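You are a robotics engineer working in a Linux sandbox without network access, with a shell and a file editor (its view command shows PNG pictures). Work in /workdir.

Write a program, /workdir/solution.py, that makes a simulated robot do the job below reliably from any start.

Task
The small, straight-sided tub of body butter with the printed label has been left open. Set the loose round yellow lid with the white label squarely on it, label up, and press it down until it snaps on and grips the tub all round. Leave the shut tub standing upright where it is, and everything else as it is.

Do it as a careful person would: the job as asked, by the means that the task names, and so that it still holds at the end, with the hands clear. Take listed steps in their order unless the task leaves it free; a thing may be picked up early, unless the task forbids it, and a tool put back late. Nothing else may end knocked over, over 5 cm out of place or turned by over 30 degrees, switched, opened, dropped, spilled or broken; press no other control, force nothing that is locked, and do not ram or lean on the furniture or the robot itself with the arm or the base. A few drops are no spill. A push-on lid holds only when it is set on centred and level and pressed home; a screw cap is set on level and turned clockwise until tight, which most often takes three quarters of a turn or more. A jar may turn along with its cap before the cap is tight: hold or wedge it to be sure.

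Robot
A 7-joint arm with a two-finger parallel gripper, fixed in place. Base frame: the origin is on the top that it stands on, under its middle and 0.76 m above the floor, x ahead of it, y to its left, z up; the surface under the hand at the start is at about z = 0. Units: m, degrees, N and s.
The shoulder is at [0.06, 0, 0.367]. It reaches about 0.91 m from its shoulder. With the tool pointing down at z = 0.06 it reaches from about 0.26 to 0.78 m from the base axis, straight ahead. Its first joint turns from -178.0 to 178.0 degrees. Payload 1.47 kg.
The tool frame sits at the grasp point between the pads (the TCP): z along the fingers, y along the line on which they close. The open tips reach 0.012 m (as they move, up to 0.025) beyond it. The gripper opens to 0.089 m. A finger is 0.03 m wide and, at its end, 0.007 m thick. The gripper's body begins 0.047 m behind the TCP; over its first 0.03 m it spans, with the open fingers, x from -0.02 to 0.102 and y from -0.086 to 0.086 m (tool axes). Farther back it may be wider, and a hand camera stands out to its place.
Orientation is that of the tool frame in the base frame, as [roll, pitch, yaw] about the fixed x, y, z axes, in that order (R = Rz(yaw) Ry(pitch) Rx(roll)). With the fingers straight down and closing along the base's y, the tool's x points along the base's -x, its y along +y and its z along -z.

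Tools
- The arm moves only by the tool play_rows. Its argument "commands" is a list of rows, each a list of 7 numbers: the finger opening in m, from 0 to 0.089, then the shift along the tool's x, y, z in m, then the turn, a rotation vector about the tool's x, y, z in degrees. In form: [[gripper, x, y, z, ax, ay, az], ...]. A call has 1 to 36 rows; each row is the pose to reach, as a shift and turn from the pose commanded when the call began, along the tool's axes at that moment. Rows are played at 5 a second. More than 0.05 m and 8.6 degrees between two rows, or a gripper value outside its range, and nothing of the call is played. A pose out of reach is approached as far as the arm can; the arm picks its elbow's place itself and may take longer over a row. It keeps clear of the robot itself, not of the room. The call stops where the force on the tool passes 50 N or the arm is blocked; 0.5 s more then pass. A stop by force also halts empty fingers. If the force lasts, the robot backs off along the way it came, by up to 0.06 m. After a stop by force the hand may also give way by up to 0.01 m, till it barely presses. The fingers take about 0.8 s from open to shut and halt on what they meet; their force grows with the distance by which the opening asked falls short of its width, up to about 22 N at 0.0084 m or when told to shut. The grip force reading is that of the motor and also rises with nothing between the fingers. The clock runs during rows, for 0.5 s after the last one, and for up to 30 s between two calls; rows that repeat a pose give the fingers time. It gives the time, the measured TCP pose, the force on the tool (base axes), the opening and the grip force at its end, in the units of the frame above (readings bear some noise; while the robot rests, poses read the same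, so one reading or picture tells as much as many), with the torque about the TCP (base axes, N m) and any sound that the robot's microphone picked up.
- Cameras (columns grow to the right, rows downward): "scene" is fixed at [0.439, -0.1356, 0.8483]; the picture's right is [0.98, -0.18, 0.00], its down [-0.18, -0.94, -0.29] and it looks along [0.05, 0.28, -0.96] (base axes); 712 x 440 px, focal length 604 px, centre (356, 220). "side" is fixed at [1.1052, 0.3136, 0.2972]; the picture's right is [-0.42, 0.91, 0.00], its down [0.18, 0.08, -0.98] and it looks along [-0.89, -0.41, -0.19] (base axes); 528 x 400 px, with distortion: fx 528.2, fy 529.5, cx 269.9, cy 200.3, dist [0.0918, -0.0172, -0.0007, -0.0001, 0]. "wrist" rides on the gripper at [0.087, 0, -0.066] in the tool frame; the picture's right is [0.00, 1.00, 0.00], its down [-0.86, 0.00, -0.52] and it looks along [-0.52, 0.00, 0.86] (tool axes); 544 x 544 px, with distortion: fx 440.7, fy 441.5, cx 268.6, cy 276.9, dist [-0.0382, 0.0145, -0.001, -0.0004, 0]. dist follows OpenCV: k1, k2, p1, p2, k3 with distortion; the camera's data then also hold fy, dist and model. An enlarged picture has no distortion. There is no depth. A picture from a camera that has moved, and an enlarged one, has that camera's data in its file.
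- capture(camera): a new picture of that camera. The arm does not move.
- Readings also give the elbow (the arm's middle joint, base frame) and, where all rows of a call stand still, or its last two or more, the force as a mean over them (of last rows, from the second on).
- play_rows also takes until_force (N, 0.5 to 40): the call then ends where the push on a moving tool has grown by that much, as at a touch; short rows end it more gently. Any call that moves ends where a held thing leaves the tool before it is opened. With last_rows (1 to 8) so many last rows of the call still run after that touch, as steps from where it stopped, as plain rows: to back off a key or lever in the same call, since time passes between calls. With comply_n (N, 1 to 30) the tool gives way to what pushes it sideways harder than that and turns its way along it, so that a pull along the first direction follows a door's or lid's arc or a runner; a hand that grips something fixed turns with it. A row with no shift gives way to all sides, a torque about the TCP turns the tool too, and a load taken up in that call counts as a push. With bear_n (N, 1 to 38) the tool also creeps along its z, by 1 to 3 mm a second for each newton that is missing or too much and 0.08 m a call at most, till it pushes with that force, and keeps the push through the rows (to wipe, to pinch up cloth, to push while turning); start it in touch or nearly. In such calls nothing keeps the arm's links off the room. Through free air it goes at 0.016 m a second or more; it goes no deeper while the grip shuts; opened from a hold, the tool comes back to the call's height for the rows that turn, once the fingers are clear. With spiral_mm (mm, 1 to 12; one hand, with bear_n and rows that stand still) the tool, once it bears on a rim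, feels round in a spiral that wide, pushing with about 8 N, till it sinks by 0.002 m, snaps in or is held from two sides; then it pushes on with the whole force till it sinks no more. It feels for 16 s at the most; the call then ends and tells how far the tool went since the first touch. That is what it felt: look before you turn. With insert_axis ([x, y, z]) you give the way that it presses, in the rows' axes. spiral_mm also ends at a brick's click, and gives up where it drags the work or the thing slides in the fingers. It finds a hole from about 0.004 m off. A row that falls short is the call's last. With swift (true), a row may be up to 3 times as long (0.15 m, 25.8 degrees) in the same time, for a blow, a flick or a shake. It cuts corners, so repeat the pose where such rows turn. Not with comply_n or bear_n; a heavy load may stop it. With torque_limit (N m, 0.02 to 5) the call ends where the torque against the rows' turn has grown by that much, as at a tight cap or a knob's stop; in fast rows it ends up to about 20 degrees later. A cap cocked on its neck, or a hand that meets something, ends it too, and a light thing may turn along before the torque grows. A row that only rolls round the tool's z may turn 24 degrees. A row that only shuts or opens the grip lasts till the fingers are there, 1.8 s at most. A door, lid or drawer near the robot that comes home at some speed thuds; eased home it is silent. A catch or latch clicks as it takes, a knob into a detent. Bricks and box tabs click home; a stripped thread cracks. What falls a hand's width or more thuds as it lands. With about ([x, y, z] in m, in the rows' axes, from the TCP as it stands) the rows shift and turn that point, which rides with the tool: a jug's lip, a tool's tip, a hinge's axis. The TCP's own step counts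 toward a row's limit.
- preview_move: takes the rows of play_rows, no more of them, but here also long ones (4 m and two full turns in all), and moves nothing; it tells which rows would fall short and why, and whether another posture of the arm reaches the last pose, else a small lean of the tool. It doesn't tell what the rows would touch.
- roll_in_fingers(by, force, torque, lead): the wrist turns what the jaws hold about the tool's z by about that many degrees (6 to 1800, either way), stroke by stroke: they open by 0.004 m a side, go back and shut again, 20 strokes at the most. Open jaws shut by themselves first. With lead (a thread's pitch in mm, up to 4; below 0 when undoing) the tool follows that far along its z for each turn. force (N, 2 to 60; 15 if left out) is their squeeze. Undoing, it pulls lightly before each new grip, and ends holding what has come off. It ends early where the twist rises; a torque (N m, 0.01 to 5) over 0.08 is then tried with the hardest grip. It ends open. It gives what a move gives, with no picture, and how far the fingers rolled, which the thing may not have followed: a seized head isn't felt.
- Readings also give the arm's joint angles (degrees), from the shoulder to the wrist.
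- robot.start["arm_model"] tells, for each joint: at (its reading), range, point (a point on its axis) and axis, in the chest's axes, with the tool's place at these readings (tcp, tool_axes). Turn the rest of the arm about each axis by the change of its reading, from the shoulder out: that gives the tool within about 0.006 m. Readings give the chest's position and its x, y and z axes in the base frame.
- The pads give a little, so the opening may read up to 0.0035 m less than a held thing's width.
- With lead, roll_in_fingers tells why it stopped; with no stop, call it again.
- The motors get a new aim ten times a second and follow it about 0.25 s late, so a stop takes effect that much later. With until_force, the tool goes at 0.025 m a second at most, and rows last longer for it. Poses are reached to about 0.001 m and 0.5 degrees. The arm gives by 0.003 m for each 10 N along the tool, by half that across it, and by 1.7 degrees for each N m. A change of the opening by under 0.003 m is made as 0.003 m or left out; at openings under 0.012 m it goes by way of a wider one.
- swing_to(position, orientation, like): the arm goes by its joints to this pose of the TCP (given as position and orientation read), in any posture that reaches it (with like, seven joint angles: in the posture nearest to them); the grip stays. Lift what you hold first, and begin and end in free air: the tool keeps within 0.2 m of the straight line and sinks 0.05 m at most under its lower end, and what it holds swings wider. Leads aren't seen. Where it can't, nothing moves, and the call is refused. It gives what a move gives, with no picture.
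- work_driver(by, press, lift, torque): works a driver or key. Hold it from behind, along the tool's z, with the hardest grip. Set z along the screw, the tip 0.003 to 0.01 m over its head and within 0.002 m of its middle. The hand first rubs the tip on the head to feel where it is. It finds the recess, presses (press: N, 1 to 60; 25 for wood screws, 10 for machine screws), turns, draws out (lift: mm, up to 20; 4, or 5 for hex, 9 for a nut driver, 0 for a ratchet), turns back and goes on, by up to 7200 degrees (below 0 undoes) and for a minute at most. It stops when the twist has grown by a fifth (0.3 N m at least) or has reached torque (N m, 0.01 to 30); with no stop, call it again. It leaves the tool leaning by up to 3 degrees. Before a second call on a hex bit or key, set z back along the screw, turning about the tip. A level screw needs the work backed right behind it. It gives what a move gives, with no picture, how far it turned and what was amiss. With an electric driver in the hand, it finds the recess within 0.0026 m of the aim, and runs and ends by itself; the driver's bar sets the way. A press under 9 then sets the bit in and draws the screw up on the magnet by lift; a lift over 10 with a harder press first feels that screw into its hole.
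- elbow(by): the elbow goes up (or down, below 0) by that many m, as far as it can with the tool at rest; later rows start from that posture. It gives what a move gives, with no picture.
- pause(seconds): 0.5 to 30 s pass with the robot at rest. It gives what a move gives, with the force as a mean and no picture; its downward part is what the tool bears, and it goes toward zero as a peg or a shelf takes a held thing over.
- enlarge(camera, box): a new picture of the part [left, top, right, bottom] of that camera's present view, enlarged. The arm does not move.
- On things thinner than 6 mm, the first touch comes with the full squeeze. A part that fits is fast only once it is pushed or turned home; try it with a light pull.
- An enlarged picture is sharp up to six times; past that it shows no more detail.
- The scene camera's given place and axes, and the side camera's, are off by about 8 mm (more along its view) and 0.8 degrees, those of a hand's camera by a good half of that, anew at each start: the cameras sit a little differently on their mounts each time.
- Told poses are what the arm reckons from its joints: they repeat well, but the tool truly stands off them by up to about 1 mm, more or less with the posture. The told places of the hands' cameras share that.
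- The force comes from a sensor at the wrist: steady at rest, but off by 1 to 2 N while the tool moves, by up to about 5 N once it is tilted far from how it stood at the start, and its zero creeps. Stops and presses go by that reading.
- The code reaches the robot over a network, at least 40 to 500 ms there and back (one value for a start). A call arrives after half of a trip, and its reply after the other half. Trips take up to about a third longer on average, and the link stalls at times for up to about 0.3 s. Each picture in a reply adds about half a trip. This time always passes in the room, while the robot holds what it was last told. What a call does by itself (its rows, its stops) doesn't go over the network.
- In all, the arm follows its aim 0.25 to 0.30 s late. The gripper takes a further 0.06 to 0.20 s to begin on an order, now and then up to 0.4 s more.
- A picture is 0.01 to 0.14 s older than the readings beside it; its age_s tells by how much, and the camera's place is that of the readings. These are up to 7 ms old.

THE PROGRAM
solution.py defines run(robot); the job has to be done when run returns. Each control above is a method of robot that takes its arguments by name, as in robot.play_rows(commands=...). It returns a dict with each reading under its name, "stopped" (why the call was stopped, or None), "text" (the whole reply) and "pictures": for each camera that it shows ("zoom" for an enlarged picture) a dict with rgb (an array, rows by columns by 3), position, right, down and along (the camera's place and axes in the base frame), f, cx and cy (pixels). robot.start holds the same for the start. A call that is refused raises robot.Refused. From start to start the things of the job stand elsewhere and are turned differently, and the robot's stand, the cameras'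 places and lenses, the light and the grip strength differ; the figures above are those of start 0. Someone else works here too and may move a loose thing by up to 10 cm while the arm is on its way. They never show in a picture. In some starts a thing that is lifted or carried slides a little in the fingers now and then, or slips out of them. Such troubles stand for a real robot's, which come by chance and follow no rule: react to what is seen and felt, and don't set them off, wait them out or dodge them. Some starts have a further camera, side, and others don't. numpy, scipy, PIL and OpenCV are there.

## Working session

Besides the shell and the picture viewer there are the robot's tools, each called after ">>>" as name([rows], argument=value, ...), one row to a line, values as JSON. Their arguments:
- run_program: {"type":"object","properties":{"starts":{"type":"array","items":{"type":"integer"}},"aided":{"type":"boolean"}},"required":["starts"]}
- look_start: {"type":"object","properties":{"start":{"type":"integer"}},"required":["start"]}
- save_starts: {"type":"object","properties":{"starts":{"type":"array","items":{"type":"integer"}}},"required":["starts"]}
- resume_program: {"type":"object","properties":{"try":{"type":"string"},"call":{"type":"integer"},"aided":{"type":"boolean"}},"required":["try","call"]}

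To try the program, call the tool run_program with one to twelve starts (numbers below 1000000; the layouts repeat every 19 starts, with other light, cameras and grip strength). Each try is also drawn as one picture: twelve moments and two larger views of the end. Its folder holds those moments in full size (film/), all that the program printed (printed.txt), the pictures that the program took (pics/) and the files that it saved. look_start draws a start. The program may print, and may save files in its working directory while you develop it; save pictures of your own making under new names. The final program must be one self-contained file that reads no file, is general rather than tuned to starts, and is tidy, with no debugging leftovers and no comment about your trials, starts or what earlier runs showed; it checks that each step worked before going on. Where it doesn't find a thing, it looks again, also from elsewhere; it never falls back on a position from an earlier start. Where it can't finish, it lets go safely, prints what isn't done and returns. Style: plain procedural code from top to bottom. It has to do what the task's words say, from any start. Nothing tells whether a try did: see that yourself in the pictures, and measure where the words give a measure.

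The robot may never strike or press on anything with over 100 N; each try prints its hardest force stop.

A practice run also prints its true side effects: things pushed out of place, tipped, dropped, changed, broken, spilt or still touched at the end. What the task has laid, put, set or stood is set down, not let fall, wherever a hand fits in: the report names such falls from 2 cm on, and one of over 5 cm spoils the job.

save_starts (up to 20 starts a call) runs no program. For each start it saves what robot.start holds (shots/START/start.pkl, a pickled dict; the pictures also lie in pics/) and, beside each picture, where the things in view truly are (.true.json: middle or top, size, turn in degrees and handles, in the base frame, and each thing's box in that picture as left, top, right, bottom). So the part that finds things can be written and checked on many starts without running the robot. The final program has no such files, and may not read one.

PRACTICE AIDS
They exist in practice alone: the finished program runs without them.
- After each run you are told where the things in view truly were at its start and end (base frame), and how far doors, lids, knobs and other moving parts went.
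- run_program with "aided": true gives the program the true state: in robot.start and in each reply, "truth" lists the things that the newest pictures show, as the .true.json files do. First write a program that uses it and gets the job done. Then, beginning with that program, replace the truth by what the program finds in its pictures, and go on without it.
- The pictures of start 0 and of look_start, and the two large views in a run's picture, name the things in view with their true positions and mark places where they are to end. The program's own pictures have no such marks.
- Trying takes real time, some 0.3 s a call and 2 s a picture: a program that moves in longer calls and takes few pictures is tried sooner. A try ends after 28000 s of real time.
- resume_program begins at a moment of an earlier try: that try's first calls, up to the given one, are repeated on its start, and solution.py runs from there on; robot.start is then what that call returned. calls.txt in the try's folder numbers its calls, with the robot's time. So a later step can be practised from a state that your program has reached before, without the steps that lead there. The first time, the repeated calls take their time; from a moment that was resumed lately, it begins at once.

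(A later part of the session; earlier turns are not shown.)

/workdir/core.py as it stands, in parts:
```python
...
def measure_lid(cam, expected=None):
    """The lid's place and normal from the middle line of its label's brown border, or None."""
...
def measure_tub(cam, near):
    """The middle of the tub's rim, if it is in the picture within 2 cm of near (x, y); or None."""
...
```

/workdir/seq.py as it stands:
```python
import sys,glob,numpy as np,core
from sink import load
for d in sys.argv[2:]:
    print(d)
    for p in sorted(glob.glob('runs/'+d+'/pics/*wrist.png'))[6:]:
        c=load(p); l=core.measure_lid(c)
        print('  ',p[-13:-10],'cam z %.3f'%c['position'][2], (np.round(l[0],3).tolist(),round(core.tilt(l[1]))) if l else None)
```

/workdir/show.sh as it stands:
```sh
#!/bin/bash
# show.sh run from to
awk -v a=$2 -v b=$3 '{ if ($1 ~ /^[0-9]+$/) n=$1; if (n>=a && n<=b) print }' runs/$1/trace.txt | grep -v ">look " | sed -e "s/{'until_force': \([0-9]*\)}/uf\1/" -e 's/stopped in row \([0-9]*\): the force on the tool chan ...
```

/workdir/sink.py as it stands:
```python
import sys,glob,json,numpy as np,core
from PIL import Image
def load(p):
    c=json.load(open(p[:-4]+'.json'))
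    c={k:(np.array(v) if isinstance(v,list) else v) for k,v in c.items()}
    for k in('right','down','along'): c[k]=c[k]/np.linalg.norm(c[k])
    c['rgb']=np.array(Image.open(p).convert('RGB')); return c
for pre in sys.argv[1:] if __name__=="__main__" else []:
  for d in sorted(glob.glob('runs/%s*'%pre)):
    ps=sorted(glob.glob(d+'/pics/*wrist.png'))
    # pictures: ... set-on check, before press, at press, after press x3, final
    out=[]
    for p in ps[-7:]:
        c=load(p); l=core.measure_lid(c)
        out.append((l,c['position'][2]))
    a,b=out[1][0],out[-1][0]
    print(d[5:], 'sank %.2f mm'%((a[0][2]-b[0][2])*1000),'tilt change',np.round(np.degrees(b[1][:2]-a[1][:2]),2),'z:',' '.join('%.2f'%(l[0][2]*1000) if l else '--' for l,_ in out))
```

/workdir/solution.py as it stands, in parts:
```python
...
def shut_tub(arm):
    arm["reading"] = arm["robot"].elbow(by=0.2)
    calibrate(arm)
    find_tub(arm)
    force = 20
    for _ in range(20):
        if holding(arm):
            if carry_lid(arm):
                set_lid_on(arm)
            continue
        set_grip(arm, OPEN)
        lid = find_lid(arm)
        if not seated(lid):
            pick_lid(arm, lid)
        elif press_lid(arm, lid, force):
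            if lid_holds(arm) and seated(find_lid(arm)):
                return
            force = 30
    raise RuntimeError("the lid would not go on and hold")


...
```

```bash
cd /workdir && python sink.py 067; python seq.py x 066_start7014 $(for d in runs/067*; do n=$(wc -l < $d/calls.txt); [ $n -gt 67 ] && basename $d; done); cmp solution.py core_v9.py && echo final-is-v9
```

```text
067_start7020 sank 1.13 mm tilt change [ 0.04 -0.05] z: 44.38 44.23 -- 42.99 42.94 43.02 43.10
067_start7021 sank 1.26 mm tilt change [-0.07 -0.06] z: 46.63 46.49 -- 45.16 44.93 45.13 45.22
067_start7022 sank 1.27 mm tilt change [-0.    0.02] z: 41.79 41.49 -- 40.40 40.53 40.49 40.23
067_start7023 sank 0.12 mm tilt change [-0.18 -0.29] z: 40.01 40.01 74.67 39.99 40.01 75.17 39.90
067_start7024 sank 0.90 mm tilt change [-0.05 -0.01] z: 49.64 49.36 -- 48.29 48.58 48.50 48.45
067_start7025 sank 1.04 mm tilt change [-0.07 -0.08] z: 42.80 42.69 -- 41.46 41.82 41.57 41.66
067_start7026 sank 1.22 mm tilt change [ 0.04 -0.02] z: 50.86 50.94 -- 49.77 49.69 49.75 49.72
067_start7027 sank 1.24 mm tilt change [0.07 0.02] z: 39.42 39.73 -- 38.28 38.45 38.24 38.50
067_start7028 sank 1.34 mm tilt change [-0.03  0.01] z: 38.75 38.77 -- 37.21 37.34 37.54 37.44
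067_start7029 sank 1.30 mm tilt change [0.09 0.01] z: 47.84 48.28 -- 46.56 46.67 46.63 46.97
066_start7014
   019 cam z 0.236 None
   021 cam z 0.236 ([0.543, 0.018, -0.003], 0)
   022 cam z 0.236 ([0.543, 0.018, -0.003], 0)
   025 cam z 0.157 ([0.543, 0.018, -0.004], 0)
   029 cam z 0.085 ([0.542, 0.018, -0.003], 0)
   036 cam z 0.237 ([0.513, 0.128, -0.003], 0)
   037 cam z 0.237 ([0.513, 0.128, -0.003], 0)
   040 cam z 0.158 ([0.513, 0.129, -0.003], 0)
   044 cam z 0.086 ([0.512, 0.129, -0.003], 0)
   049 cam z 0.171 ([0.49, 0.197, 0.082], 1)
   054 cam z 0.170 ([0.464, 0.273, 0.08], 0)
   063 cam z 0.131 ([0.462, 0.271, 0.041], 0)
   068 cam z 0.237 ([0.462, 0.271, 0.042], 0)
   073 cam z 0.150 None
   078 cam z 0.167 ([0.464, 0.273, 0.04], 0)
   080 cam z 0.160 ([0.464, 0.273, 0.04], 0)
   084 cam z 0.130 ([0.464, 0.273, 0.04], 0)
   095 cam z 0.237 ([0.464, 0.272, 0.04], 0)
067_start7023
   019 cam z 0.236 None
   021 cam z 0.237 ([0.594, 0.022, -0.009], 0)
   022 cam z 0.237 ([0.594, 0.022, -0.009], 0)
   025 cam z 0.156 ([0.593, 0.022, -0.009], 0)
   029 cam z 0.085 ([0.593, 0.022, -0.009], 0)
   034 cam z 0.172 ([0.622, 0.248, 0.077], 0)
   039 cam z 0.170 ([0.632, 0.327, 0.075], 0)
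   047 cam z 0.134 ([0.63, 0.326, 0.04], 0)
   048 cam z 0.134 ([0.63, 0.326, 0.04], 0)
   053 cam z 0.169 ([0.632, 0.327, 0.075], 0)
   061 cam z 0.133 ([0.63, 0.325, 0.04], 0)
   062 cam z 0.133 ([0.63, 0.325, 0.04], 0)
   067 cam z 0.168 ([0.631, 0.328, 0.074], 0)
   075 cam z 0.133 ([0.63, 0.325, 0.04], 0)
   076 cam z 0.133 ([0.63, 0.325, 0.04], 0)
   081 cam z 0.168 ([0.632, 0.327, 0.075], 0)
   089 cam z 0.133 ([0.63, 0.325, 0.04], 0)
   090 cam z 0.133 ([0.63, 0.325, 0.04], 0)
   095 cam z 0.168 ([0.631, 0.328, 0.076], 0)
   102 cam z 0.133 ([0.629, 0.326, 0.04], 0)
   103 cam z 0.133 ([0.629, 0.326, 0.04], 0)
   107 cam z 0.167 ([0.631, 0.328, 0.074], 0)
   115 cam z 0.133 ([0.63, 0.325, 0.04], 0)
   116 cam z 0.133 ([0.63, 0.325, 0.04], 0)
   120 cam z 0.169 ([0.632, 0.328, 0.075], 1)
   128 cam z 0.133 ([0.63, 0.325, 0.04], 0)
   129 cam z 0.133 ([0.63, 0.325, 0.04], 0)
   133 cam z 0.168 ([0.632, 0.328, 0.075], 0)
   140 cam z 0.133 ([0.629, 0.326, 0.04], 0)
   142 cam z 0.133 ([0.629, 0.326, 0.04], 0)
   146 cam z 0.167 ([0.632, 0.327, 0.075], 0)
   153 cam z 0.132 ([0.629, 0.326, 0.04], 0)
   154 cam z 0.132 ([0.629, 0.326, 0.04], 0)
   159 cam z 0.168 ([0.632, 0.328, 0.075], 0)
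   166 cam z 0.132 ([0.629, 0.326, 0.04], 0)
   167 cam z 0.132 ([0.629, 0.326, 0.04], 0)
   171 cam z 0.168 ([0.631, 0.327, 0.075], 1)
   178 cam z 0.132 ([0.63, 0.326, 0.04], 0)
   179 cam z 0.132 ([0.63, 0.326, 0.04], 0)
   184 cam z 0.167 ([0.631, 0.327, 0.075], 1)
   190 cam z 0.132 ([0.629, 0.327, 0.04], 1)
   192 cam z 0.132 ([0.629, 0.327, 0.04], 1)
   196 cam z 0.167 ([0.631, 0.328, 0.075], 0)
   203 cam z 0.131 ([0.629, 0.326, 0.04], 0)
   204 cam z 0.131 ([0.629, 0.326, 0.04], 0)
   208 cam z 0.167 ([0.632, 0.328, 0.075], 1)
   215 cam z 0.132 ([0.629, 0.325, 0.04], 0)
   216 cam z 0.132 ([0.629, 0.325, 0.04], 0)
   220 cam z 0.167 ([0.63, 0.328, 0.076], 0)
   227 cam z 0.132 ([0.629, 0.325, 0.04], 0)
   228 cam z 0.132 ([0.629, 0.325, 0.04], 0)
   232 cam z 0.167 ([0.63, 0.327, 0.075], 0)
   239 cam z 0.131 ([0.629, 0.326, 0.04], 0)
   240 cam z 0.131 ([0.629, 0.326, 0.04], 0)
   244 cam z 0.166 ([0.631, 0.327, 0.075], 0)
   251 cam z 0.131 ([0.629, 0.327, 0.04], 0)
   252 cam z 0.131 ([0.629, 0.327, 0.04], 0)
   256 cam z 0.166 ([0.631, 0.327, 0.075], 0)
   263 cam z 0.131 ([0.629, 0.327, 0.04], 1)
   264 cam z 0.131 ([0.629, 0.327, 0.04], 1)
   268 cam z 0.166 ([0.631, 0.328, 0.075], 0)
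   274 cam z 0.131 ([0.629, 0.326, 0.04], 1)
final-is-v9
```

View /workdir/runs/067_start7023/film.png

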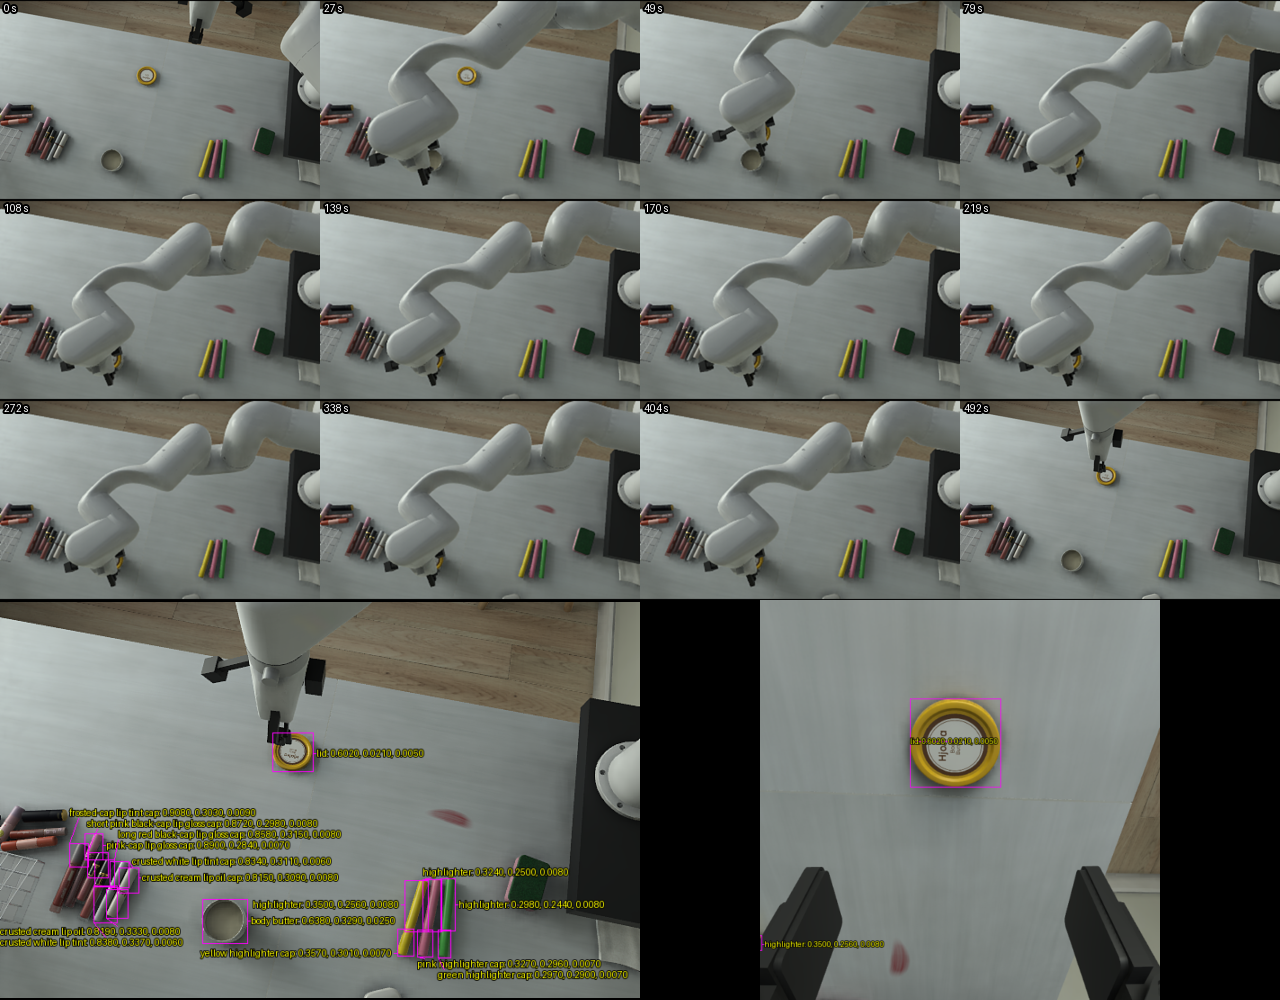

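```bash
cd /workdir && python - <<'E'
import glob,numpy as np,core
from sink import load
from PIL import Image
d='runs/067_start7023/pics/'
ps=sorted(glob.glob(d+'*wrist.png'))
for p in ps[:16]:
    c=load(p); l=core.measure_lid(c)
    t=core.measure_tub(c,np.array([0.633,0.329]))
    print(p[-13:-10],np.round(c['position'],3),(np.round(l[0]*1000,1),np.round(np.degrees(l[1][:2]),2)) if l else None,None if t is None else np.round(t*1000,1))
ims=[Image.open(d+n+'_wrist.png').convert('RGB') for n in ('019','039','047')]
W=Image.new('RGB',(544*3,544))
for i,m in enumerate(ims): W.paste(m,(544*i,0))
W.save('look7023.png')
E
```

```text
000 [ 0.376 -0.03   0.361] (array([605.5,  18.5,  -9.1]), array([0.14, 0.19])) None
005 [0.685 0.017 0.236] (array([593.4,  22.5,  -9.2]), array([-0.18, -0.18])) None
008 [0.652 0.086 0.196] (array([593.9,  17.2,  -9.3]), array([-0.06, -0.38])) None
010 [ 0.656 -0.036  0.196] (array([596.5,  26.3,  -9.2]), array([-0.28, -0.1 ])) None
013 [0.679 0.026 0.217] (array([593.3,  22.3,  -9.1]), array([-0.26, -0.19])) None
015 [0.679 0.026 0.15 ] (array([593. ,  22.1,  -9.3]), array([-0.25, -0.18])) None
019 [0.716 0.364 0.236] None [634.1 330.   49. ]
021 [0.678 0.026 0.237] (array([593.5,  22.3,  -8.9]), array([-0.31, -0.2 ])) None
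022 [0.678 0.026 0.237] (array([593.5,  22.2,  -8.9]), array([-0.33, -0.22])) None
025 [0.685 0.024 0.156] (array([592.9,  22.2,  -9.3]), array([-0.18, -0.22])) None
029 [0.685 0.024 0.085] (array([592.8,  22.2,  -9.2]), array([-0.19, -0.2 ])) None
034 [0.703 0.292 0.172] (array([621.8, 248.3,  76.9]), array([-0.45, -0.18])) [634.2 325.9  49. ]
039 [0.713 0.371 0.17 ] (array([632.1, 327. ,  74.8]), array([-0.37, -0.13])) [635.1 329.9  49. ]
047 [0.712 0.37  0.134] (array([630.1, 325.7,  40.1]), array([ 0.05, -0.12])) None
048 [0.712 0.37  0.134] (array([630.2, 325.7,  40.1]), array([ 0.05, -0.14])) None
053 [0.714 0.371 0.169] (array([631.6, 327.1,  75.1]), array([ 0.04, -0.19])) [634.9 330.2  49. ]
```

View /workdir/look7023.png

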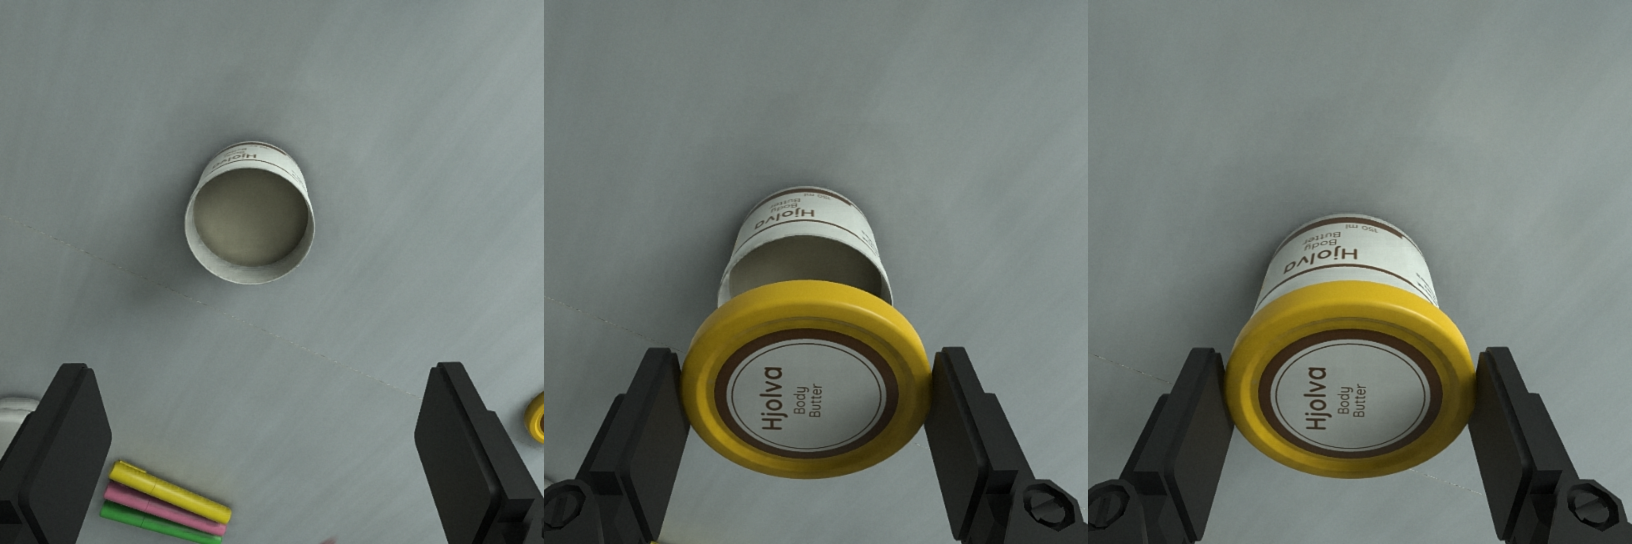

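```bash
cd /workdir && cat core_v9.py devtail.py | sed 's/for _ in range(20):/for _ in range(4):/' > solution.py
```

```text
(no output)
```

>>> run_program(starts=[7023])

```text
start 7023: the program ran to its end; ended at 141 s after 65 calls; force stops 0; side effects: none; picture: runs/068_start7023/film.png
truly, at the start (base frame, m): body butter middle [0.638, 0.329, 0.025], turned 150.0 degrees; lid middle [0.6, 0.02, 0.005], turned 0.0 degrees; highlighter middle [0.35, 0.256, 0.008], turned 172.0 degrees; highlighter middle [0.324, 0.25, 0.008], turned 177.0 degrees; highlighter middle [0.298, 0.244, 0.008], turned -178.0 degrees; sponge middle [0.18, 0.17, 0.013]
truly, at the end (base frame, m): body butter middle [0.638, 0.329, 0.025], turned 150.0 degrees; lid middle [0.601, 0.02, 0.005], turned 0.0 degrees; highlighter middle [0.35, 0.256, 0.008], turned 172.0 degrees; crusted cream lip oil cap middle [0.815, 0.309, 0.008], turned 171.0 degrees; highlighter middle [0.324, 0.25, 0.008], turned 177.0 degrees; crusted white lip tint cap middle [0.834, 0.311, 0.006], turned 172.0 degrees; highlighter middle [0.298, 0.244, 0.008], turned -178.0 degrees; pink-cap lip gloss cap middle [0.89, 0.284, 0.007], turned 176.0 degrees; long red black-cap lip gloss cap middle [0.858, 0.315, 0.008], turned 173.0 degrees; yellow highlighter cap middle [0.357, 0.301, 0.007], turned 172.0 degrees; short pink black-cap lip gloss cap middle [0.872, 0.298, 0.008], turned 173.0 degrees; crusted cream lip oil middle [0.819, 0.333, 0.008], turned 171.0 degrees; pink highlighter cap middle [0.327, 0.296, 0.007], turned 177.0 degrees; frosted-cap lip tint cap middle [0.908, 0.303, 0.009], turned 176.0 degrees; crusted white lip tint middle [0.838, 0.337, 0.006],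 turned 172.0 degrees; green highlighter cap middle [0.297, 0.29, 0.007], turned -178.0 degrees
truly, parts that move: white earphone case lid turns from 0 (shut) to 115 (open) degrees: -0 at the start, -0 to -0 on the way, -0 at the end
Not done: the tub is not shut, because the lid would not go on and hold.
```

```bash
cd /workdir && ./show.sh 068_start7023 1 62 200 | cut -c1-170
```

```text
  1 <module> {'by': 0.2} 2.4 [0.4623,-0.0302,0.2948] [-180.0,0.0,180.0] [0.0,0.0,-0.3] 0.0889    
  2 find_lid>t>go_round>go  6.0 [0.5317,-0.0108,0.2324] [179.9,-0.3,-89.3] [-0.1,-0.1,-0.3] 0.0889    
  3 find_lid>t>go_round>go  9.7 [0.5996,0.0137,0.1702] [-179.5,0.1,1.5] [-0.1,0.0,0.0] 0.0889    
       = lid [593.32  22.57  -9.33] tilt [-0.19 -0.18]
  5 calibrate>t>go_round>go  12.5 [0.5944,0.0229,0.13] [179.6,0.2,47.5] [-0.2,0.2,0.3] 0.0889    
       = lid [593.94  17.23  -9.32] tilt [-0.13 -0.32]
  7 calibrate>t>go_round>go  16.6 [0.5928,0.0222,0.1304] [-179.8,0.0,-42.5] [-0.3,0.3,0.5] 0.0889    
       = lid [596.5   26.45  -9.07] tilt [-0.27 -0.02]
  9 calibrate>t>go_round>go  19.4 [0.5932,0.0227,0.1496] [-179.9,0.0,2.4] [-0.2,0.3,0.1] 0.0889    
       = lid [593.3   22.29  -9.11] tilt [-0.28 -0.17]
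 11 calibrate>t>go_round>go  21.6 [0.593,0.0228,0.085] [-179.9,0.0,2.4] [-0.3,0.4,0.3] 0.0889    
       = lid [593.06  22.11  -9.22] tilt [-0.19 -0.16]
       = calibrate [  1.4  -1.6 -11.3  -4.2   2.6   1. ]
 13 travel>go_round>rise_to>go  23.7 [0.5931,0.0228,0.1052] [-179.9,0.0,2.4] [0.0,0.4,0.0] 0.0889    
 14 find_tub>t>go_round>go  27.1 [0.6406,0.3222,0.1688] [-179.9,0.2,28.8] [-0.3,0.1,0.3] 0.0889    
       = spot_tub [array([0.638,0.33 ])]
       = tub [638.12 328.97  49.  ]
 16 find_lid>t>go_round>go  31.1 [0.5939,0.0217,0.1707] [179.7,-0.2,2.8] [0.0,0.3,0.0] 0.0889    
       = lid [ 5.9961e+02  2.0530e+01 -7.0000e-02] tilt [ 0.08 -0.02]
       = grasp_yaws [  2. -13. -28.  17.]
 19 straddle_lid>t>go_round>go  33.8 [0.5996,0.0215,0.0906] [-179.8,-0.1,2.2] [0.0,-0.2,0.4] 0.0889    
       = lid [ 5.9972e+02  2.0120e+01 -1.2000e-01] tilt [ 0.02 -0.02]
 21 pick_lid>straddle_lid>go uf4 38.4 [0.5997,0.0197,0.0338] [-179.8,-0.1,2.2] [-0.1,0.4,0.2] 0.0889    
 22 pick_lid>straddle_lid>go uf4 41.6 [0.6,0.0202,0.0189] [179.6,0.3,2.2] [-0.1,0.2,0.4] 0.0889    
       = lid [5.9974e+02 2.0310e+01 1.9000e-01] tilt [0.08 0.  ]
 24 pick_lid>set_grip  43.7 [0.6,0.0202,0.0191] [179.6,0.3,2.2] [-0.1,0.1,0.8] 0.072    
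 25 pick_lid>rise_to>go  46.1 [0.5997,0.0199,0.105] [179.6,0.3,2.2] [-0.3,0.1,-0.1] 0.072    
 26 carry_lid>t>go_round>go  48.9 [0.6288,0.2495,0.105] [-179.9,-0.3,29.6] [0.1,0.1,0.1] 0.072    
       = lid [628.45 249.54  86.04] tilt [-0.29 -0.61]
 28 carry_lid>guide_lid>go uf3 52.0 [0.6295,0.25,0.0757] [179.8,0.4,29.5] [-0.4,0.1,0.0] 0.072    
 29 carry_lid>guide_lid>go uf3 56.4 [0.6382,0.329,0.0743] [179.8,0.4,29.5] [-0.3,0.1,-0.2] 0.072    
 30 carry_lid>guide_lid>go uf3 58.8 [0.6384,0.3293,0.1033] [179.8,0.4,29.5] [0.0,0.0,-0.1] 0.072    
       = lid [637.76 329.22  84.29] tilt [0.11 0.01]
       = spot_tub []
       = tub [638.28 329.28  49.  ]
 32 set_lid_on>guide_lid>go uf3 61.1 [0.6413,0.3281,0.0915] [179.6,2.8,29.3] [0.1,-0.1,-0.1] 0.072    out of reach,approached as far as the arm can: row 4 (row 4: joint 1
 33 set_lid_on>guide_lid>go uf3 63.3 [0.6408,0.326,0.0881] [179.7,2.7,29.3] [-0.1,0.1,-0.1] 0.072    out of reach,approached as far as the arm can: row 7 (row 7: joint 1 
 34 set_lid_on>guide_lid>go uf3 66.1 [0.6396,0.3242,0.0846] [179.8,3.2,28.9] [-0.4,0.1,-0.1] 0.072    out of reach,approached as far as the arm can: row 10 (row 10: joint
 35 set_lid_on>guide_lid>go uf3 73.1 [0.6373,0.3279,0.0685] [179.7,0.9,29.3] [-0.2,-0.1,0.9] 0.072  stopped in row 31: the force on the tool changed by as much as was ask
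 36 set_lid_on>guide_lid>go uf3 75.1 [0.6377,0.3271,0.0683] [179.8,0.9,29.3] [-0.2,-0.3,1.5] 0.072  STOP6  
       = lid [637.44 326.99  49.22] tilt [0.38 0.23]
       = lid [637.53 327.01  49.22] tilt [0.39 0.19]
 39 carry_lid>guide_lid>go uf3 77.6 [0.6375,0.3267,0.075] [179.6,0.5,29.8] [0.0,0.2,0.2] 0.072    
 40 carry_lid>guide_lid>go uf3 79.1 [0.638,0.3288,0.0748] [-179.9,0.3,29.1] [-0.2,0.0,0.0] 0.072    
 41 carry_lid>guide_lid>go uf3 81.5 [0.638,0.3301,0.1032] [179.6,0.4,29.1] [0.1,0.3,-0.1] 0.072    
       = lid [637.68 330.13  83.97] tilt [-0.19  0.06]
       = spot_tub []
       = tub [638.32 329.33  49.  ]
 43 set_lid_on>guide_lid>go uf3 83.7 [0.64,0.3298,0.0931] [179.7,2.7,29.1] [-0.3,0.1,0.3] 0.072    out of reach,approached as far as the arm can: row 4 (row 4: joint 1 at
 44 set_lid_on>guide_lid>go uf3 85.9 [0.6398,0.3269,0.0896] [179.8,3.2,29.1] [-0.3,0.2,0.1] 0.072    out of reach,approached as far as the arm can: row 7 (row 7: joint 1 
 45 set_lid_on>guide_lid>go uf3 88.5 [0.6395,0.3251,0.0858] [-180.0,3.6,28.6] [0.1,0.3,0.2] 0.072    out of reach,approached as far as the arm can: row 9 (row 9: joint 1 
 46 set_lid_on>guide_lid>go uf3 95.6 [0.6369,0.3271,0.0682] [179.8,0.9,29.1] [-0.4,0.4,0.8] 0.072  stopped in row 32: the force on the tool changed by as much as was ask 
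 47 set_lid_on>guide_lid>go uf3 97.8 [0.6371,0.3273,0.068] [179.8,0.6,29.1] [-0.3,0.7,1.0] 0.072  STOP7  
       = lid [636.65 327.27  48.99] tilt [ 0.01 -0.05]
       = lid [636.63 327.26  49.01] tilt [ 0.02 -0.05]
 50 carry_lid>guide_lid>go uf3 100.2 [0.6372,0.3273,0.0748] [179.8,0.6,29.1] [-0.2,0.3,-0.1] 0.072    
 51 carry_lid>guide_lid>go uf3 101.6 [0.6385,0.3287,0.0746] [179.3,0.8,29.1] [-0.3,-0.1,-0.2] 0.072    
 52 carry_lid>guide_lid>go uf3 104.0 [0.6383,0.3297,0.1033] [179.8,0.6,29.1] [0.0,0.1,-0.2] 0.072    
       = lid [637.94 329.67  84.1 ] tilt [-0.   -0.05]
       = spot_tub []
       = tub [638.36 329.21  49.  ]
 54 set_lid_on>guide_lid>go uf3 106.2 [0.6408,0.329,0.0927] [180.0,2.8,29.1] [0.0,0.0,0.0] 0.072    out of reach,approached as far as the arm can: row 4 (row 4: joint 1 a
 55 set_lid_on>guide_lid>go uf3 108.4 [0.6401,0.3267,0.0888] [179.9,2.9,28.6] [-0.3,0.0,0.1] 0.072    out of reach,approached as far as the arm can: row 7 (row 7: joint 1
 56 set_lid_on>guide_lid>go uf3 110.9 [0.6399,0.3248,0.0853] [-179.9,3.4,28.6] [-0.3,0.1,0.2] 0.072    out of reach,approached as far as the arm can: row 8 (row 8: joint 
 57 set_lid_on>guide_lid>go uf3 118.2 [0.6361,0.3274,0.0681] [179.6,1.1,29.1] [-0.4,0.4,0.7] 0.072  stopped in row 33: the force on the tool changed by as much as was ask
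 58 set_lid_on>guide_lid>go uf3 120.2 [0.6365,0.3274,0.068] [179.6,1.0,29.1] [-0.4,-0.1,0.9] 0.072  STOP6  
       = lid [636.19 327.56  48.91] tilt [0.15 0.25]
 60 travel>go_round>rise_to>go  122.5 [0.6361,0.3273,0.1052] [179.6,1.0,29.0] [-0.3,0.1,-0.4] 0.072    
 61 put_lid_back>t>go_round>go  125.9 [0.6006,0.0205,0.1039] [-179.8,0.1,2.3] [-0.1,0.2,0.0] 0.072    
 62 put_lid_back>sink_to>go uf12 132.9 [0.6009,0.02,0.0193] [-179.8,0.1,2.3] [-0.1,-0.4,0.6] 0.072    
```

```bash
cd /workdir && python - <<'E'
import pickle,numpy as np
L=pickle.load(open('runs/068_start7023/log.pkl','rb'))
for i,(n,w,o,r) in enumerate(L[:37]):
    if n!='capture': print(i+1,w[-26:].ljust(26),np.round(r['position'],3).tolist(),round(r['orientation'][2]),np.round(r['joint angles']).astype(int).tolist(),np.round(r['elbow'],2).tolist())
print(L[31][3]['text'])
import glob
s=pickle.load(open(sorted(glob.glob('shots/*/start.pkl'))[0],'rb'))
print(s['arm_model'])
E
cat jt.py; cat el2.py
```

```text
1 <module>                   [0.462, -0.03, 0.295] 180 [122, 17, -129, 133, 15, 58, 163] [0.07, 0.07, 0.66]
2 ind_lid>travel>go_round>go [0.532, -0.011, 0.232] -89 [126, -12, -126, 124, -14, 49, 98] [0.15, -0.05, 0.65]
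3 ind_lid>travel>go_round>go [0.6, 0.014, 0.17] 2 [132, -41, -123, 109, -42, 54, 27] [0.24, -0.13, 0.57]
5 librate>travel>go_round>go [0.594, 0.023, 0.13] 48 [131, -49, -121, 110, -54, 54, -11] [0.25, -0.15, 0.54]
7 librate>travel>go_round>go [0.593, 0.022, 0.13] -42 [140, -39, -134, 112, -39, 46, 71] [0.25, -0.11, 0.57]
9 librate>travel>go_round>go [0.593, 0.023, 0.15] 2 [134, -42, -125, 111, -44, 52, 29] [0.24, -0.13, 0.57]
11 librate>travel>go_round>go [0.593, 0.023, 0.085] 2 [138, -49, -132, 110, -51, 46, 33] [0.27, -0.13, 0.53]
13 travel>go_round>rise_to>go [0.593, 0.023, 0.105] 2 [136, -47, -129, 110, -49, 48, 32] [0.26, -0.13, 0.54]
14 ind_tub>travel>go_round>go [0.641, 0.322, 0.169] 29 [175, -66, -118, 69, -57, 75, 25] [0.34, 0.02, 0.46]
16 ind_lid>travel>go_round>go [0.594, 0.022, 0.171] 3 [125, -50, -111, 109, -55, 62, 34] [0.24, -0.17, 0.54]
19 dle_lid>travel>go_round>go [0.6, 0.022, 0.091] 2 [130, -58, -120, 107, -62, 56, 38] [0.26, -0.17, 0.5]
21 pick_lid>straddle_lid>go   [0.6, 0.02, 0.034] 2 [134, -63, -127, 105, -67, 51, 39] [0.28, -0.17, 0.47]
22 pick_lid>straddle_lid>go   [0.6, 0.02, 0.019] 2 [136, -65, -128, 103, -68, 51, 40] [0.29, -0.16, 0.46]
24 pick_lid>set_grip          [0.6, 0.02, 0.019] 2 [136, -65, -128, 104, -68, 51, 40] [0.29, -0.16, 0.46]
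25 pick_lid>rise_to>go        [0.6, 0.02, 0.105] 2 [130, -56, -119, 107, -61, 57, 37] [0.26, -0.17, 0.51]
26 rry_lid>travel>go_round>go [0.629, 0.25, 0.105] 30 [162, -67, -119, 85, -62, 66, 25] [0.34, -0.04, 0.46]
28 carry_lid>guide_lid>go     [0.63, 0.25, 0.076] 30 [164, -70, -121, 83, -64, 64, 26] [0.35, -0.04, 0.44]
29 carry_lid>guide_lid>go     [0.638, 0.329, 0.074] 30 [175, -80, -113, 67, -71, 74, 28] [0.35, 0.03, 0.4]
30 carry_lid>guide_lid>go     [0.638, 0.329, 0.103] 30 [175, -78, -112, 67, -70, 76, 28] [0.35, 0.02, 0.41]
32 set_lid_on>guide_lid>go    [0.641, 0.328, 0.092] 29 [175, -94, -87, 61, -94, 93, 27] [0.36, 0.03, 0.35]
33 set_lid_on>guide_lid>go    [0.641, 0.326, 0.088] 29 [175, -92, -92, 62, -90, 90, 27] [0.36, 0.03, 0.35]
34 set_lid_on>guide_lid>go    [0.64, 0.324, 0.085] 29 [175, -94, -90, 62, -92, 91, 28] [0.36, 0.03, 0.35]
35 set_lid_on>guide_lid>go    [0.637, 0.328, 0.068] 29 [173, -95, -91, 66, -94, 88, 29] [0.36, 0.02, 0.34]
36 set_lid_on>guide_lid>go    [0.638, 0.327, 0.068] 29 [173, -95, -91, 66, -94, 88, 29] [0.36, 0.02, 0.34]
time: 61.1
position: [0.6413, 0.3281, 0.0915]
orientation: [179.6, 2.8, 29.3]
force: [0.1, -0.1, -0.1]
ft_torque: [0.02, 0.02, -0.01]
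opening: 0.072
grasp_force: 24.8
joint angles: [175.4, -94.4, -87.3, 61.2, -94.3, 92.9, 27.2]
elbow: [0.3559, 0.0291, 0.347]
out of reach, approached as far as the arm can: row 4 (row 4: joint 1 at its end (1 is at the shoulder); short by 0.005 m and 1.0 degrees)
joints allow a turn about the tool's z of: [140.0, -200.0]
chest position: [-0.0001, 0.0001, 0.367]
chest axes: [[1.0, -0.0001, 0.0], [0.0001, 1.0, 0.0], [0.0, 0.0, 1.0]]
{'at': [-68.99, 31.15, 89.53, 129.44, -38.17, 56.83, -136.19], 'range': [[-175.0, 175.0], [-116.0, 118.0], [-175.0, 175.0], [-3.0, 181.0], [-175.0, 175.0], [-95.0, 178.0], [-175.0, 175.0]], 'point': [[0.06, 0.0, 0.0], [0.06, 0.0, 0.0], [0.1143, -0.1415, 0.2508], [0.1635, -0.123, 0.2506], [0.4279, 0.0636, 0.1143], [0.4279, 0.0636, 0.1143], [0.4828, 0.1161, 0.0173]], 'axis': [[0.0, 0.0, 1.0], [0.9335, 0.3585, 0.0], [0.1854, -0.4829, 0.8558], [-0.2992, 0.8019, 0.5172], [0.6051, 0.5786, -0.5469], [-0.6912, 0.7227, -0.0002], [0.0003, 0.0, -1.0]], 'slides': [False, False, False, False, False, False, False], 'tcp': [0.4829, 0.1161, -0.1325], 'tool_axes': [[-1.0, 0.0016, -0.0003], [0.0016, 1.0, 0.0], [0.0003, 0.0, -1.0]]}
import pickle,sys
L=pickle.load(open(f'runs/{sys.argv[1]}/log.pkl','rb'))
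for i,(n,who,o,r) in enumerate(L):
    if n!='capture' and int(sys.argv[2])<=i+1<=int(sys.argv[3]): print(i+1,who[-24:],r['position'],r['orientation'][2],r['elbow'],[round(j) for j in r['joint angles']],(r.get('stopped') or '')[:40])
import pickle,sys,glob,numpy as np,os
for d in sorted(sum((glob.glob(f'runs/{a}*') for a in sys.argv[1:]),[]),key=lambda s:int(s.split('start')[1])):
    if not os.path.exists(d+'/log.pkl'): continue
    s=int(d.split('start')[1])
    L=pickle.load(open(d+'/log.pkl','rb'))
    R=[(i+1,who,r) for i,(n,who,o,r) in enumerate(L) if n!='capture']
    E=np.array([r['elbow'] for _,_,r in R]); P=np.array([r['position'] for _,_,r in R]); J=np.array([r['joint angles'] for _,_,r in R])
    m=(-E[:,0]+np.abs(E[:,1]))*0.7071; k=m.argmax()
    print(os.path.basename(d),s%19,'m %.3f'%m[k],R[k][0],R[k][1][:22],P[k],E[k],'J4max %.0f J7max %.0f J1 %.0f..%.0f'%(J[:,3].max(),np.abs(J[:,6]).max(),J[:,0].min(),J[:,0].max()),[ (i,r['stopped'][:60]) for i,_,r in R if r.get('stopped') and 'as was asked' not in r['stopped']])
```

```bash
cd /workdir && grep -l swing_to *.py; python - <<'E'
import pickle,glob,numpy as np,os
rows=[]
for p in glob.glob('shots/*/start.pkl'):
    s=pickle.load(open(p,'rb')); n=int(p.split('/')[1])
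    rows.append((n,s['joint angles'],s['position'],s['orientation'],s['elbow']))
rows.sort()
print(len(rows))
for n,j,p,o,e in rows:
    print(n,n%19,np.round(j).astype(int).tolist(),np.round(p,2).tolist(),np.round(o).astype(int).tolist(),np.round(e,2).tolist())
E
```

```text
80
0 0 [-69, 31, 90, 129, -38, 57, -136] [0.48, 0.12, 0.23] [-180, 0, 180] [0.16, -0.12, 0.62]
1 1 [-47, -12, 6, 135, 2, 57, 138] [0.36, -0.26, 0.3] [180, 0, 180] [0.06, 0.01, 0.66]
2 2 [77, -36, -72, 133, -38, 66, -152] [0.46, -0.02, 0.28] [-180, 0, 180] [0.07, -0.17, 0.61]
3 3 [-104, -53, 68, 126, 48, 84, 124] [0.45, -0.11, 0.32] [-180, 0, -180] [0.16, 0.2, 0.56]
4 4 [3, 8, 26, 122, -4, 51, -149] [0.49, 0.22, 0.25] [-180, 0, -180] [0.15, 0.03, 0.65]
5 5 [58, -32, -29, 148, -17, 62, -139] [0.35, 0.14, 0.3] [-180, 0, 180] [0.02, -0.11, 0.64]
6 6 [-68, 30, 91, 123, -35, 62, -139] [0.5, 0.12, 0.27] [180, 0, -180] [0.16, -0.12, 0.62]
7 7 [64, -7, 7, 135, 1, 52, -110] [0.19, 0.39, 0.27] [180, 0, -180] [0.06, 0.02, 0.66]
8 8 [44, -14, 6, 148, 2, 46, -131] [0.29, 0.27, 0.23] [180, 0, 180] [0.04, -0.01, 0.66]
9 9 [-99, -54, 75, 132, 54, 76, 129] [0.46, -0.07, 0.27] [180, 0, -180] [0.15, 0.22, 0.55]
10 10 [45, 3, 6, 114, 0, 63, -129] [0.37, 0.38, 0.32] [-180, 0, -180] [0.1, 0.05, 0.66]
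11 11 [-104, -54, 69, 127, 49, 82, 125] [0.45, -0.11, 0.31] [-180, 0, -180] [0.16, 0.21, 0.56]
12 12 [-19, 4, -8, 124, 1, 52, 153] [0.48, -0.21, 0.26] [180, 0, 180] [0.13, -0.03, 0.66]
13 13 [61, -18, 7, 141, 2, 57, -114] [0.19, 0.34, 0.29] [-180, 0, -180] [0.04, -0.03, 0.66]
14 14 [89, 61, -111, 127, 55, 88, 136] [0.46, 0.0, 0.31] [180, 0, -180] [0.12, 0.25, 0.52]
15 15 [3, 8, 25, 122, -4, 51, -149] [0.49, 0.22, 0.25] [-180, 0, 180] [0.15, 0.03, 0.65]
16 16 [45, -25, 7, 148, 3, 57, -131] [0.26, 0.26, 0.29] [-180, 0, -180] [0.0, -0.05, 0.66]
17 17 [-47, -12, 16, 128, 4, 64, 147] [0.41, -0.21, 0.34] [-180, 0, -180] [0.06, 0.02, 0.66]
18 18 [56, 0, 6, 133, 0, 47, -118] [0.26, 0.38, 0.24] [180, 0, -180] [0.08, 0.04, 0.66]
19 0 [-48, -18, 8, 140, 3, 58, 138] [0.34, -0.24, 0.3] [-180, 0, -180] [0.04, 0.03, 0.66]
20 1 [55, -33, -33, 151, -20, 59, -143] [0.36, 0.11, 0.28] [180, 0, -180] [0.01, -0.12, 0.64]
21 2 [89, -30, -71, 134, -33, 62, -142] [0.46, 0.08, 0.28] [180, 0, 180] [0.11, -0.13, 0.63]
22 3 [-59, 36, 85, 120, -41, 64, -134] [0.52, 0.13, 0.25] [-180, 0, 180] [0.2, -0.12, 0.6]
23 4 [4, 7, -23, 122, 4, 51, 159] [0.51, -0.15, 0.25] [180, 0, -180] [0.14, -0.01, 0.65]
24 5 [-45, -19, 25, 134, 9, 63, 155] [0.42, -0.11, 0.33] [-180, 0, -180] [0.04, 0.05, 0.66]
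25 6 [-51, 6, 20, 119, -2, 55, 150] [0.47, -0.25, 0.27] [-180, 0, -180] [0.12, -0.05, 0.65]
26 7 [2, 5, -22, 120, 2, 55, 158] [0.51, -0.16, 0.28] [180, 0, -180] [0.13, -0.02, 0.66]
27 8 [48, -30, 6, 144, 3, 66, -128] [0.24, 0.26, 0.33] [-180, 0, -180] [-0.01, -0.07, 0.65]
28 9 [47, -9, 6, 130, 1, 59, -127] [0.31, 0.33, 0.31] [-180, 0, 180] [0.06, 0.01, 0.66]
29 10 [49, -9, 6, 144, 1, 45, -126] [0.28, 0.31, 0.23] [-180, 0, 180] [0.06, 0.01, 0.67]
30 11 [42, -18, 8, 137, 3, 60, -132] [0.3, 0.29, 0.31] [-180, 0, 180] [0.03, -0.02, 0.66]
31 12 [-50, 22, 71, 122, -26, 53, -144] [0.52, 0.14, 0.24] [180, 0, 180] [0.18, -0.06, 0.63]
32 13 [47, -21, -12, 151, -5, 50, -140] [0.33, 0.2, 0.25] [-180, 0, 180] [0.03, -0.05, 0.66]
33 14 [73, -40, -61, 132, -36, 74, -150] [0.44, -0.0, 0.33] [180, 0, 180] [0.05, -0.18, 0.61]
34 15 [51, -12, 7, 137, 2, 54, -123] [0.26, 0.34, 0.28] [-180, 0, 180] [0.05, -0.0, 0.67]
35 16 [-63, 40, 82, 121, -46, 62, -137] [0.53, 0.09, 0.23] [180, 0, 180] [0.19, -0.15, 0.59]
36 17 [47, 0, 6, 116, 0, 64, -127] [0.34, 0.38, 0.33] [-180, 0, 180] [0.09, 0.04, 0.66]
37 18 [9, 6, 17, 121, -2, 53, -153] [0.49, 0.2, 0.26] [-180, 0, -180] [0.14, 0.03, 0.65]
38 0 [71, -29, -65, 132, -29, 64, -158] [0.46, -0.01, 0.3] [-180, 0, -180] [0.06, -0.13, 0.63]
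39 1 [-53, -30, 5, 148, 3, 63, 130] [0.27, -0.23, 0.31] [180, 0, -180] [0.0, 0.08, 0.65]
40 2 [-56, 27, 82, 124, -33, 57, -135] [0.49, 0.16, 0.24] [-180, 0, -180] [0.18, -0.09, 0.62]
41 3 [64, 49, -92, 118, 52, 73, 131] [0.52, -0.1, 0.26] [180, 0, -180] [0.2, 0.17, 0.56]
42 4 [42, -19, 0, 142, 0, 57, -138] [0.33, 0.24, 0.29] [-180, 0, 180] [0.03, -0.03, 0.66]
43 5 [42, -18, 5, 151, 2, 47, -135] [0.29, 0.24, 0.24] [180, 0, -180] [0.03, -0.02, 0.66]
44 6 [-99, 55, 112, 133, -51, 80, -142] [0.44, -0.03, 0.29] [-180, 0, 180] [0.07, -0.23, 0.55]
45 7 [62, -26, -35, 148, -18, 55, -140] [0.36, 0.14, 0.27] [-180, 0, -180] [0.04, -0.09, 0.65]
46 8 [-2, 8, 28, 124, -5, 49, -151] [0.49, 0.2, 0.24] [-180, 0, 180] [0.15, 0.02, 0.65]
47 9 [-98, -54, 74, 131, 53, 77, 130] [0.46, -0.06, 0.27] [180, 0, -180] [0.14, 0.22, 0.55]
48 10 [81, -35, -72, 134, -37, 64, -150] [0.46, 0.01, 0.27] [180, 0, -180] [0.08, -0.16, 0.62]
49 11 [-5, 7, -17, 122, 3, 52, 157] [0.51, -0.17, 0.25] [-180, 0, 180] [0.14, -0.02, 0.65]
50 12 [47, -8, 6, 124, 1, 63, -127] [0.32, 0.35, 0.33] [-180, 0, -180] [0.06, 0.01, 0.66]
51 13 [65, -1, 6, 119, 0, 62, -109] [0.21, 0.44, 0.32] [-180, 0, 180] [0.07, 0.04, 0.66]
52 14 [-38, -5, 17, 132, 2, 52, 158] [0.46, -0.15, 0.27] [-180, 0, -180] [0.09, -0.0, 0.66]
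53 15 [-122, -56, 90, 119, 59, 74, 123] [0.52, -0.13, 0.23] [180, 0, 180] [0.23, 0.18, 0.53]
54 16 [49, -8, 6, 134, 1, 55, -126] [0.3, 0.34, 0.28] [180, 0, -180] [0.06, 0.01, 0.66]
55 17 [62, -21, -53, 130, -19, 64, -161] [0.46, 0.03, 0.32] [180, 0, 180] [0.06, -0.09, 0.65]
56 18 [-38, -5, 6, 138, 1, 47, 147] [0.4, -0.22, 0.24] [-180, 0, 180] [0.08, -0.01, 0.66]
57 0 [-48, -12, 19, 130, 4, 61, 149] [0.42, -0.19, 0.32] [180, 0, -180] [0.06, 0.02, 0.66]
58 1 [-104, -54, 69, 128, 50, 82, 124] [0.45, -0.11, 0.31] [180, 0, -180] [0.16, 0.21, 0.56]
59 2 [-17, 6, -7, 122, 1, 52, 155] [0.5, -0.2, 0.26] [180, 0, -180] [0.14, -0.03, 0.65]
60 3 [41, -16, 2, 148, 1, 48, -137] [0.32, 0.24, 0.24] [180, 0, -180] [0.04, -0.02, 0.66]
61 4 [-43, -6, 6, 128, 1, 58, 143] [0.41, -0.26, 0.3] [180, 0, 180] [0.08, -0.01, 0.66]
62 5 [36, 4, 7, 113, 0, 63, -137] [0.42, 0.33, 0.32] [-180, 0, 180] [0.11, 0.05, 0.66]
63 6 [66, -33, -40, 144, -23, 65, -138] [0.37, 0.12, 0.31] [180, 0, -180] [0.04, -0.13, 0.63]
64 7 [93, -33, -67, 130, -33, 68, -136] [0.45, 0.12, 0.31] [180, 0, -180] [0.12, -0.14, 0.62]
65 8 [-2, 10, -18, 124, 4, 47, 157] [0.51, -0.17, 0.23] [180, 0, -180] [0.16, -0.02, 0.65]
66 9 [60, -21, 7, 142, 3, 59, -116] [0.2, 0.32, 0.3] [180, 0, 180] [0.03, -0.05, 0.66]
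67 10 [-70, 41, 86, 120, -46, 66, -141] [0.53, 0.05, 0.25] [-180, 0, 180] [0.18, -0.17, 0.58]
68 11 [44, -22, -2, 153, -1, 49, -137] [0.3, 0.22, 0.25] [-180, 0, 180] [0.02, -0.04, 0.66]
69 12 [-58, 35, 85, 120, -40, 63, -134] [0.52, 0.14, 0.26] [-180, 0, -180] [0.2, -0.12, 0.6]
70 13 [88, -32, -71, 133, -34, 63, -143] [0.46, 0.07, 0.28] [180, 0, -180] [0.1, -0.14, 0.62]
71 14 [56, -19, 7, 147, 3, 52, -119] [0.22, 0.31, 0.26] [180, 0, 180] [0.03, -0.03, 0.66]
72 15 [-121, -59, 85, 118, 60, 80, 123] [0.52, -0.13, 0.25] [-180, 0, 180] [0.24, 0.19, 0.52]
73 16 [11, 7, 24, 120, -4, 54, -143] [0.46, 0.27, 0.26] [180, 0, 180] [0.14, 0.04, 0.65]
74 17 [-121, -58, 86, 118, 60, 79, 123] [0.52, -0.13, 0.25] [180, 0, -180] [0.23, 0.18, 0.52]
75 18 [-96, -53, 72, 130, 51, 78, 132] [0.46, -0.06, 0.29] [-180, 0, -180] [0.13, 0.22, 0.56]
76 0 [-78, 33, 86, 127, -40, 58, -148] [0.51, 0.02, 0.23] [-180, 0, 180] [0.15, -0.15, 0.61]
77 1 [82, 60, -112, 126, 53, 88, 131] [0.46, -0.04, 0.32] [180, 0, -180] [0.14, 0.23, 0.53]
78 2 [85, -36, -70, 132, -36, 67, -144] [0.46, 0.05, 0.29] [-180, 0, 180] [0.1, -0.16, 0.62]
79 3 [91, -38, -67, 128, -36, 73, -138] [0.45, 0.08, 0.32] [180, 0, 180] [0.11, -0.16, 0.61]
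```

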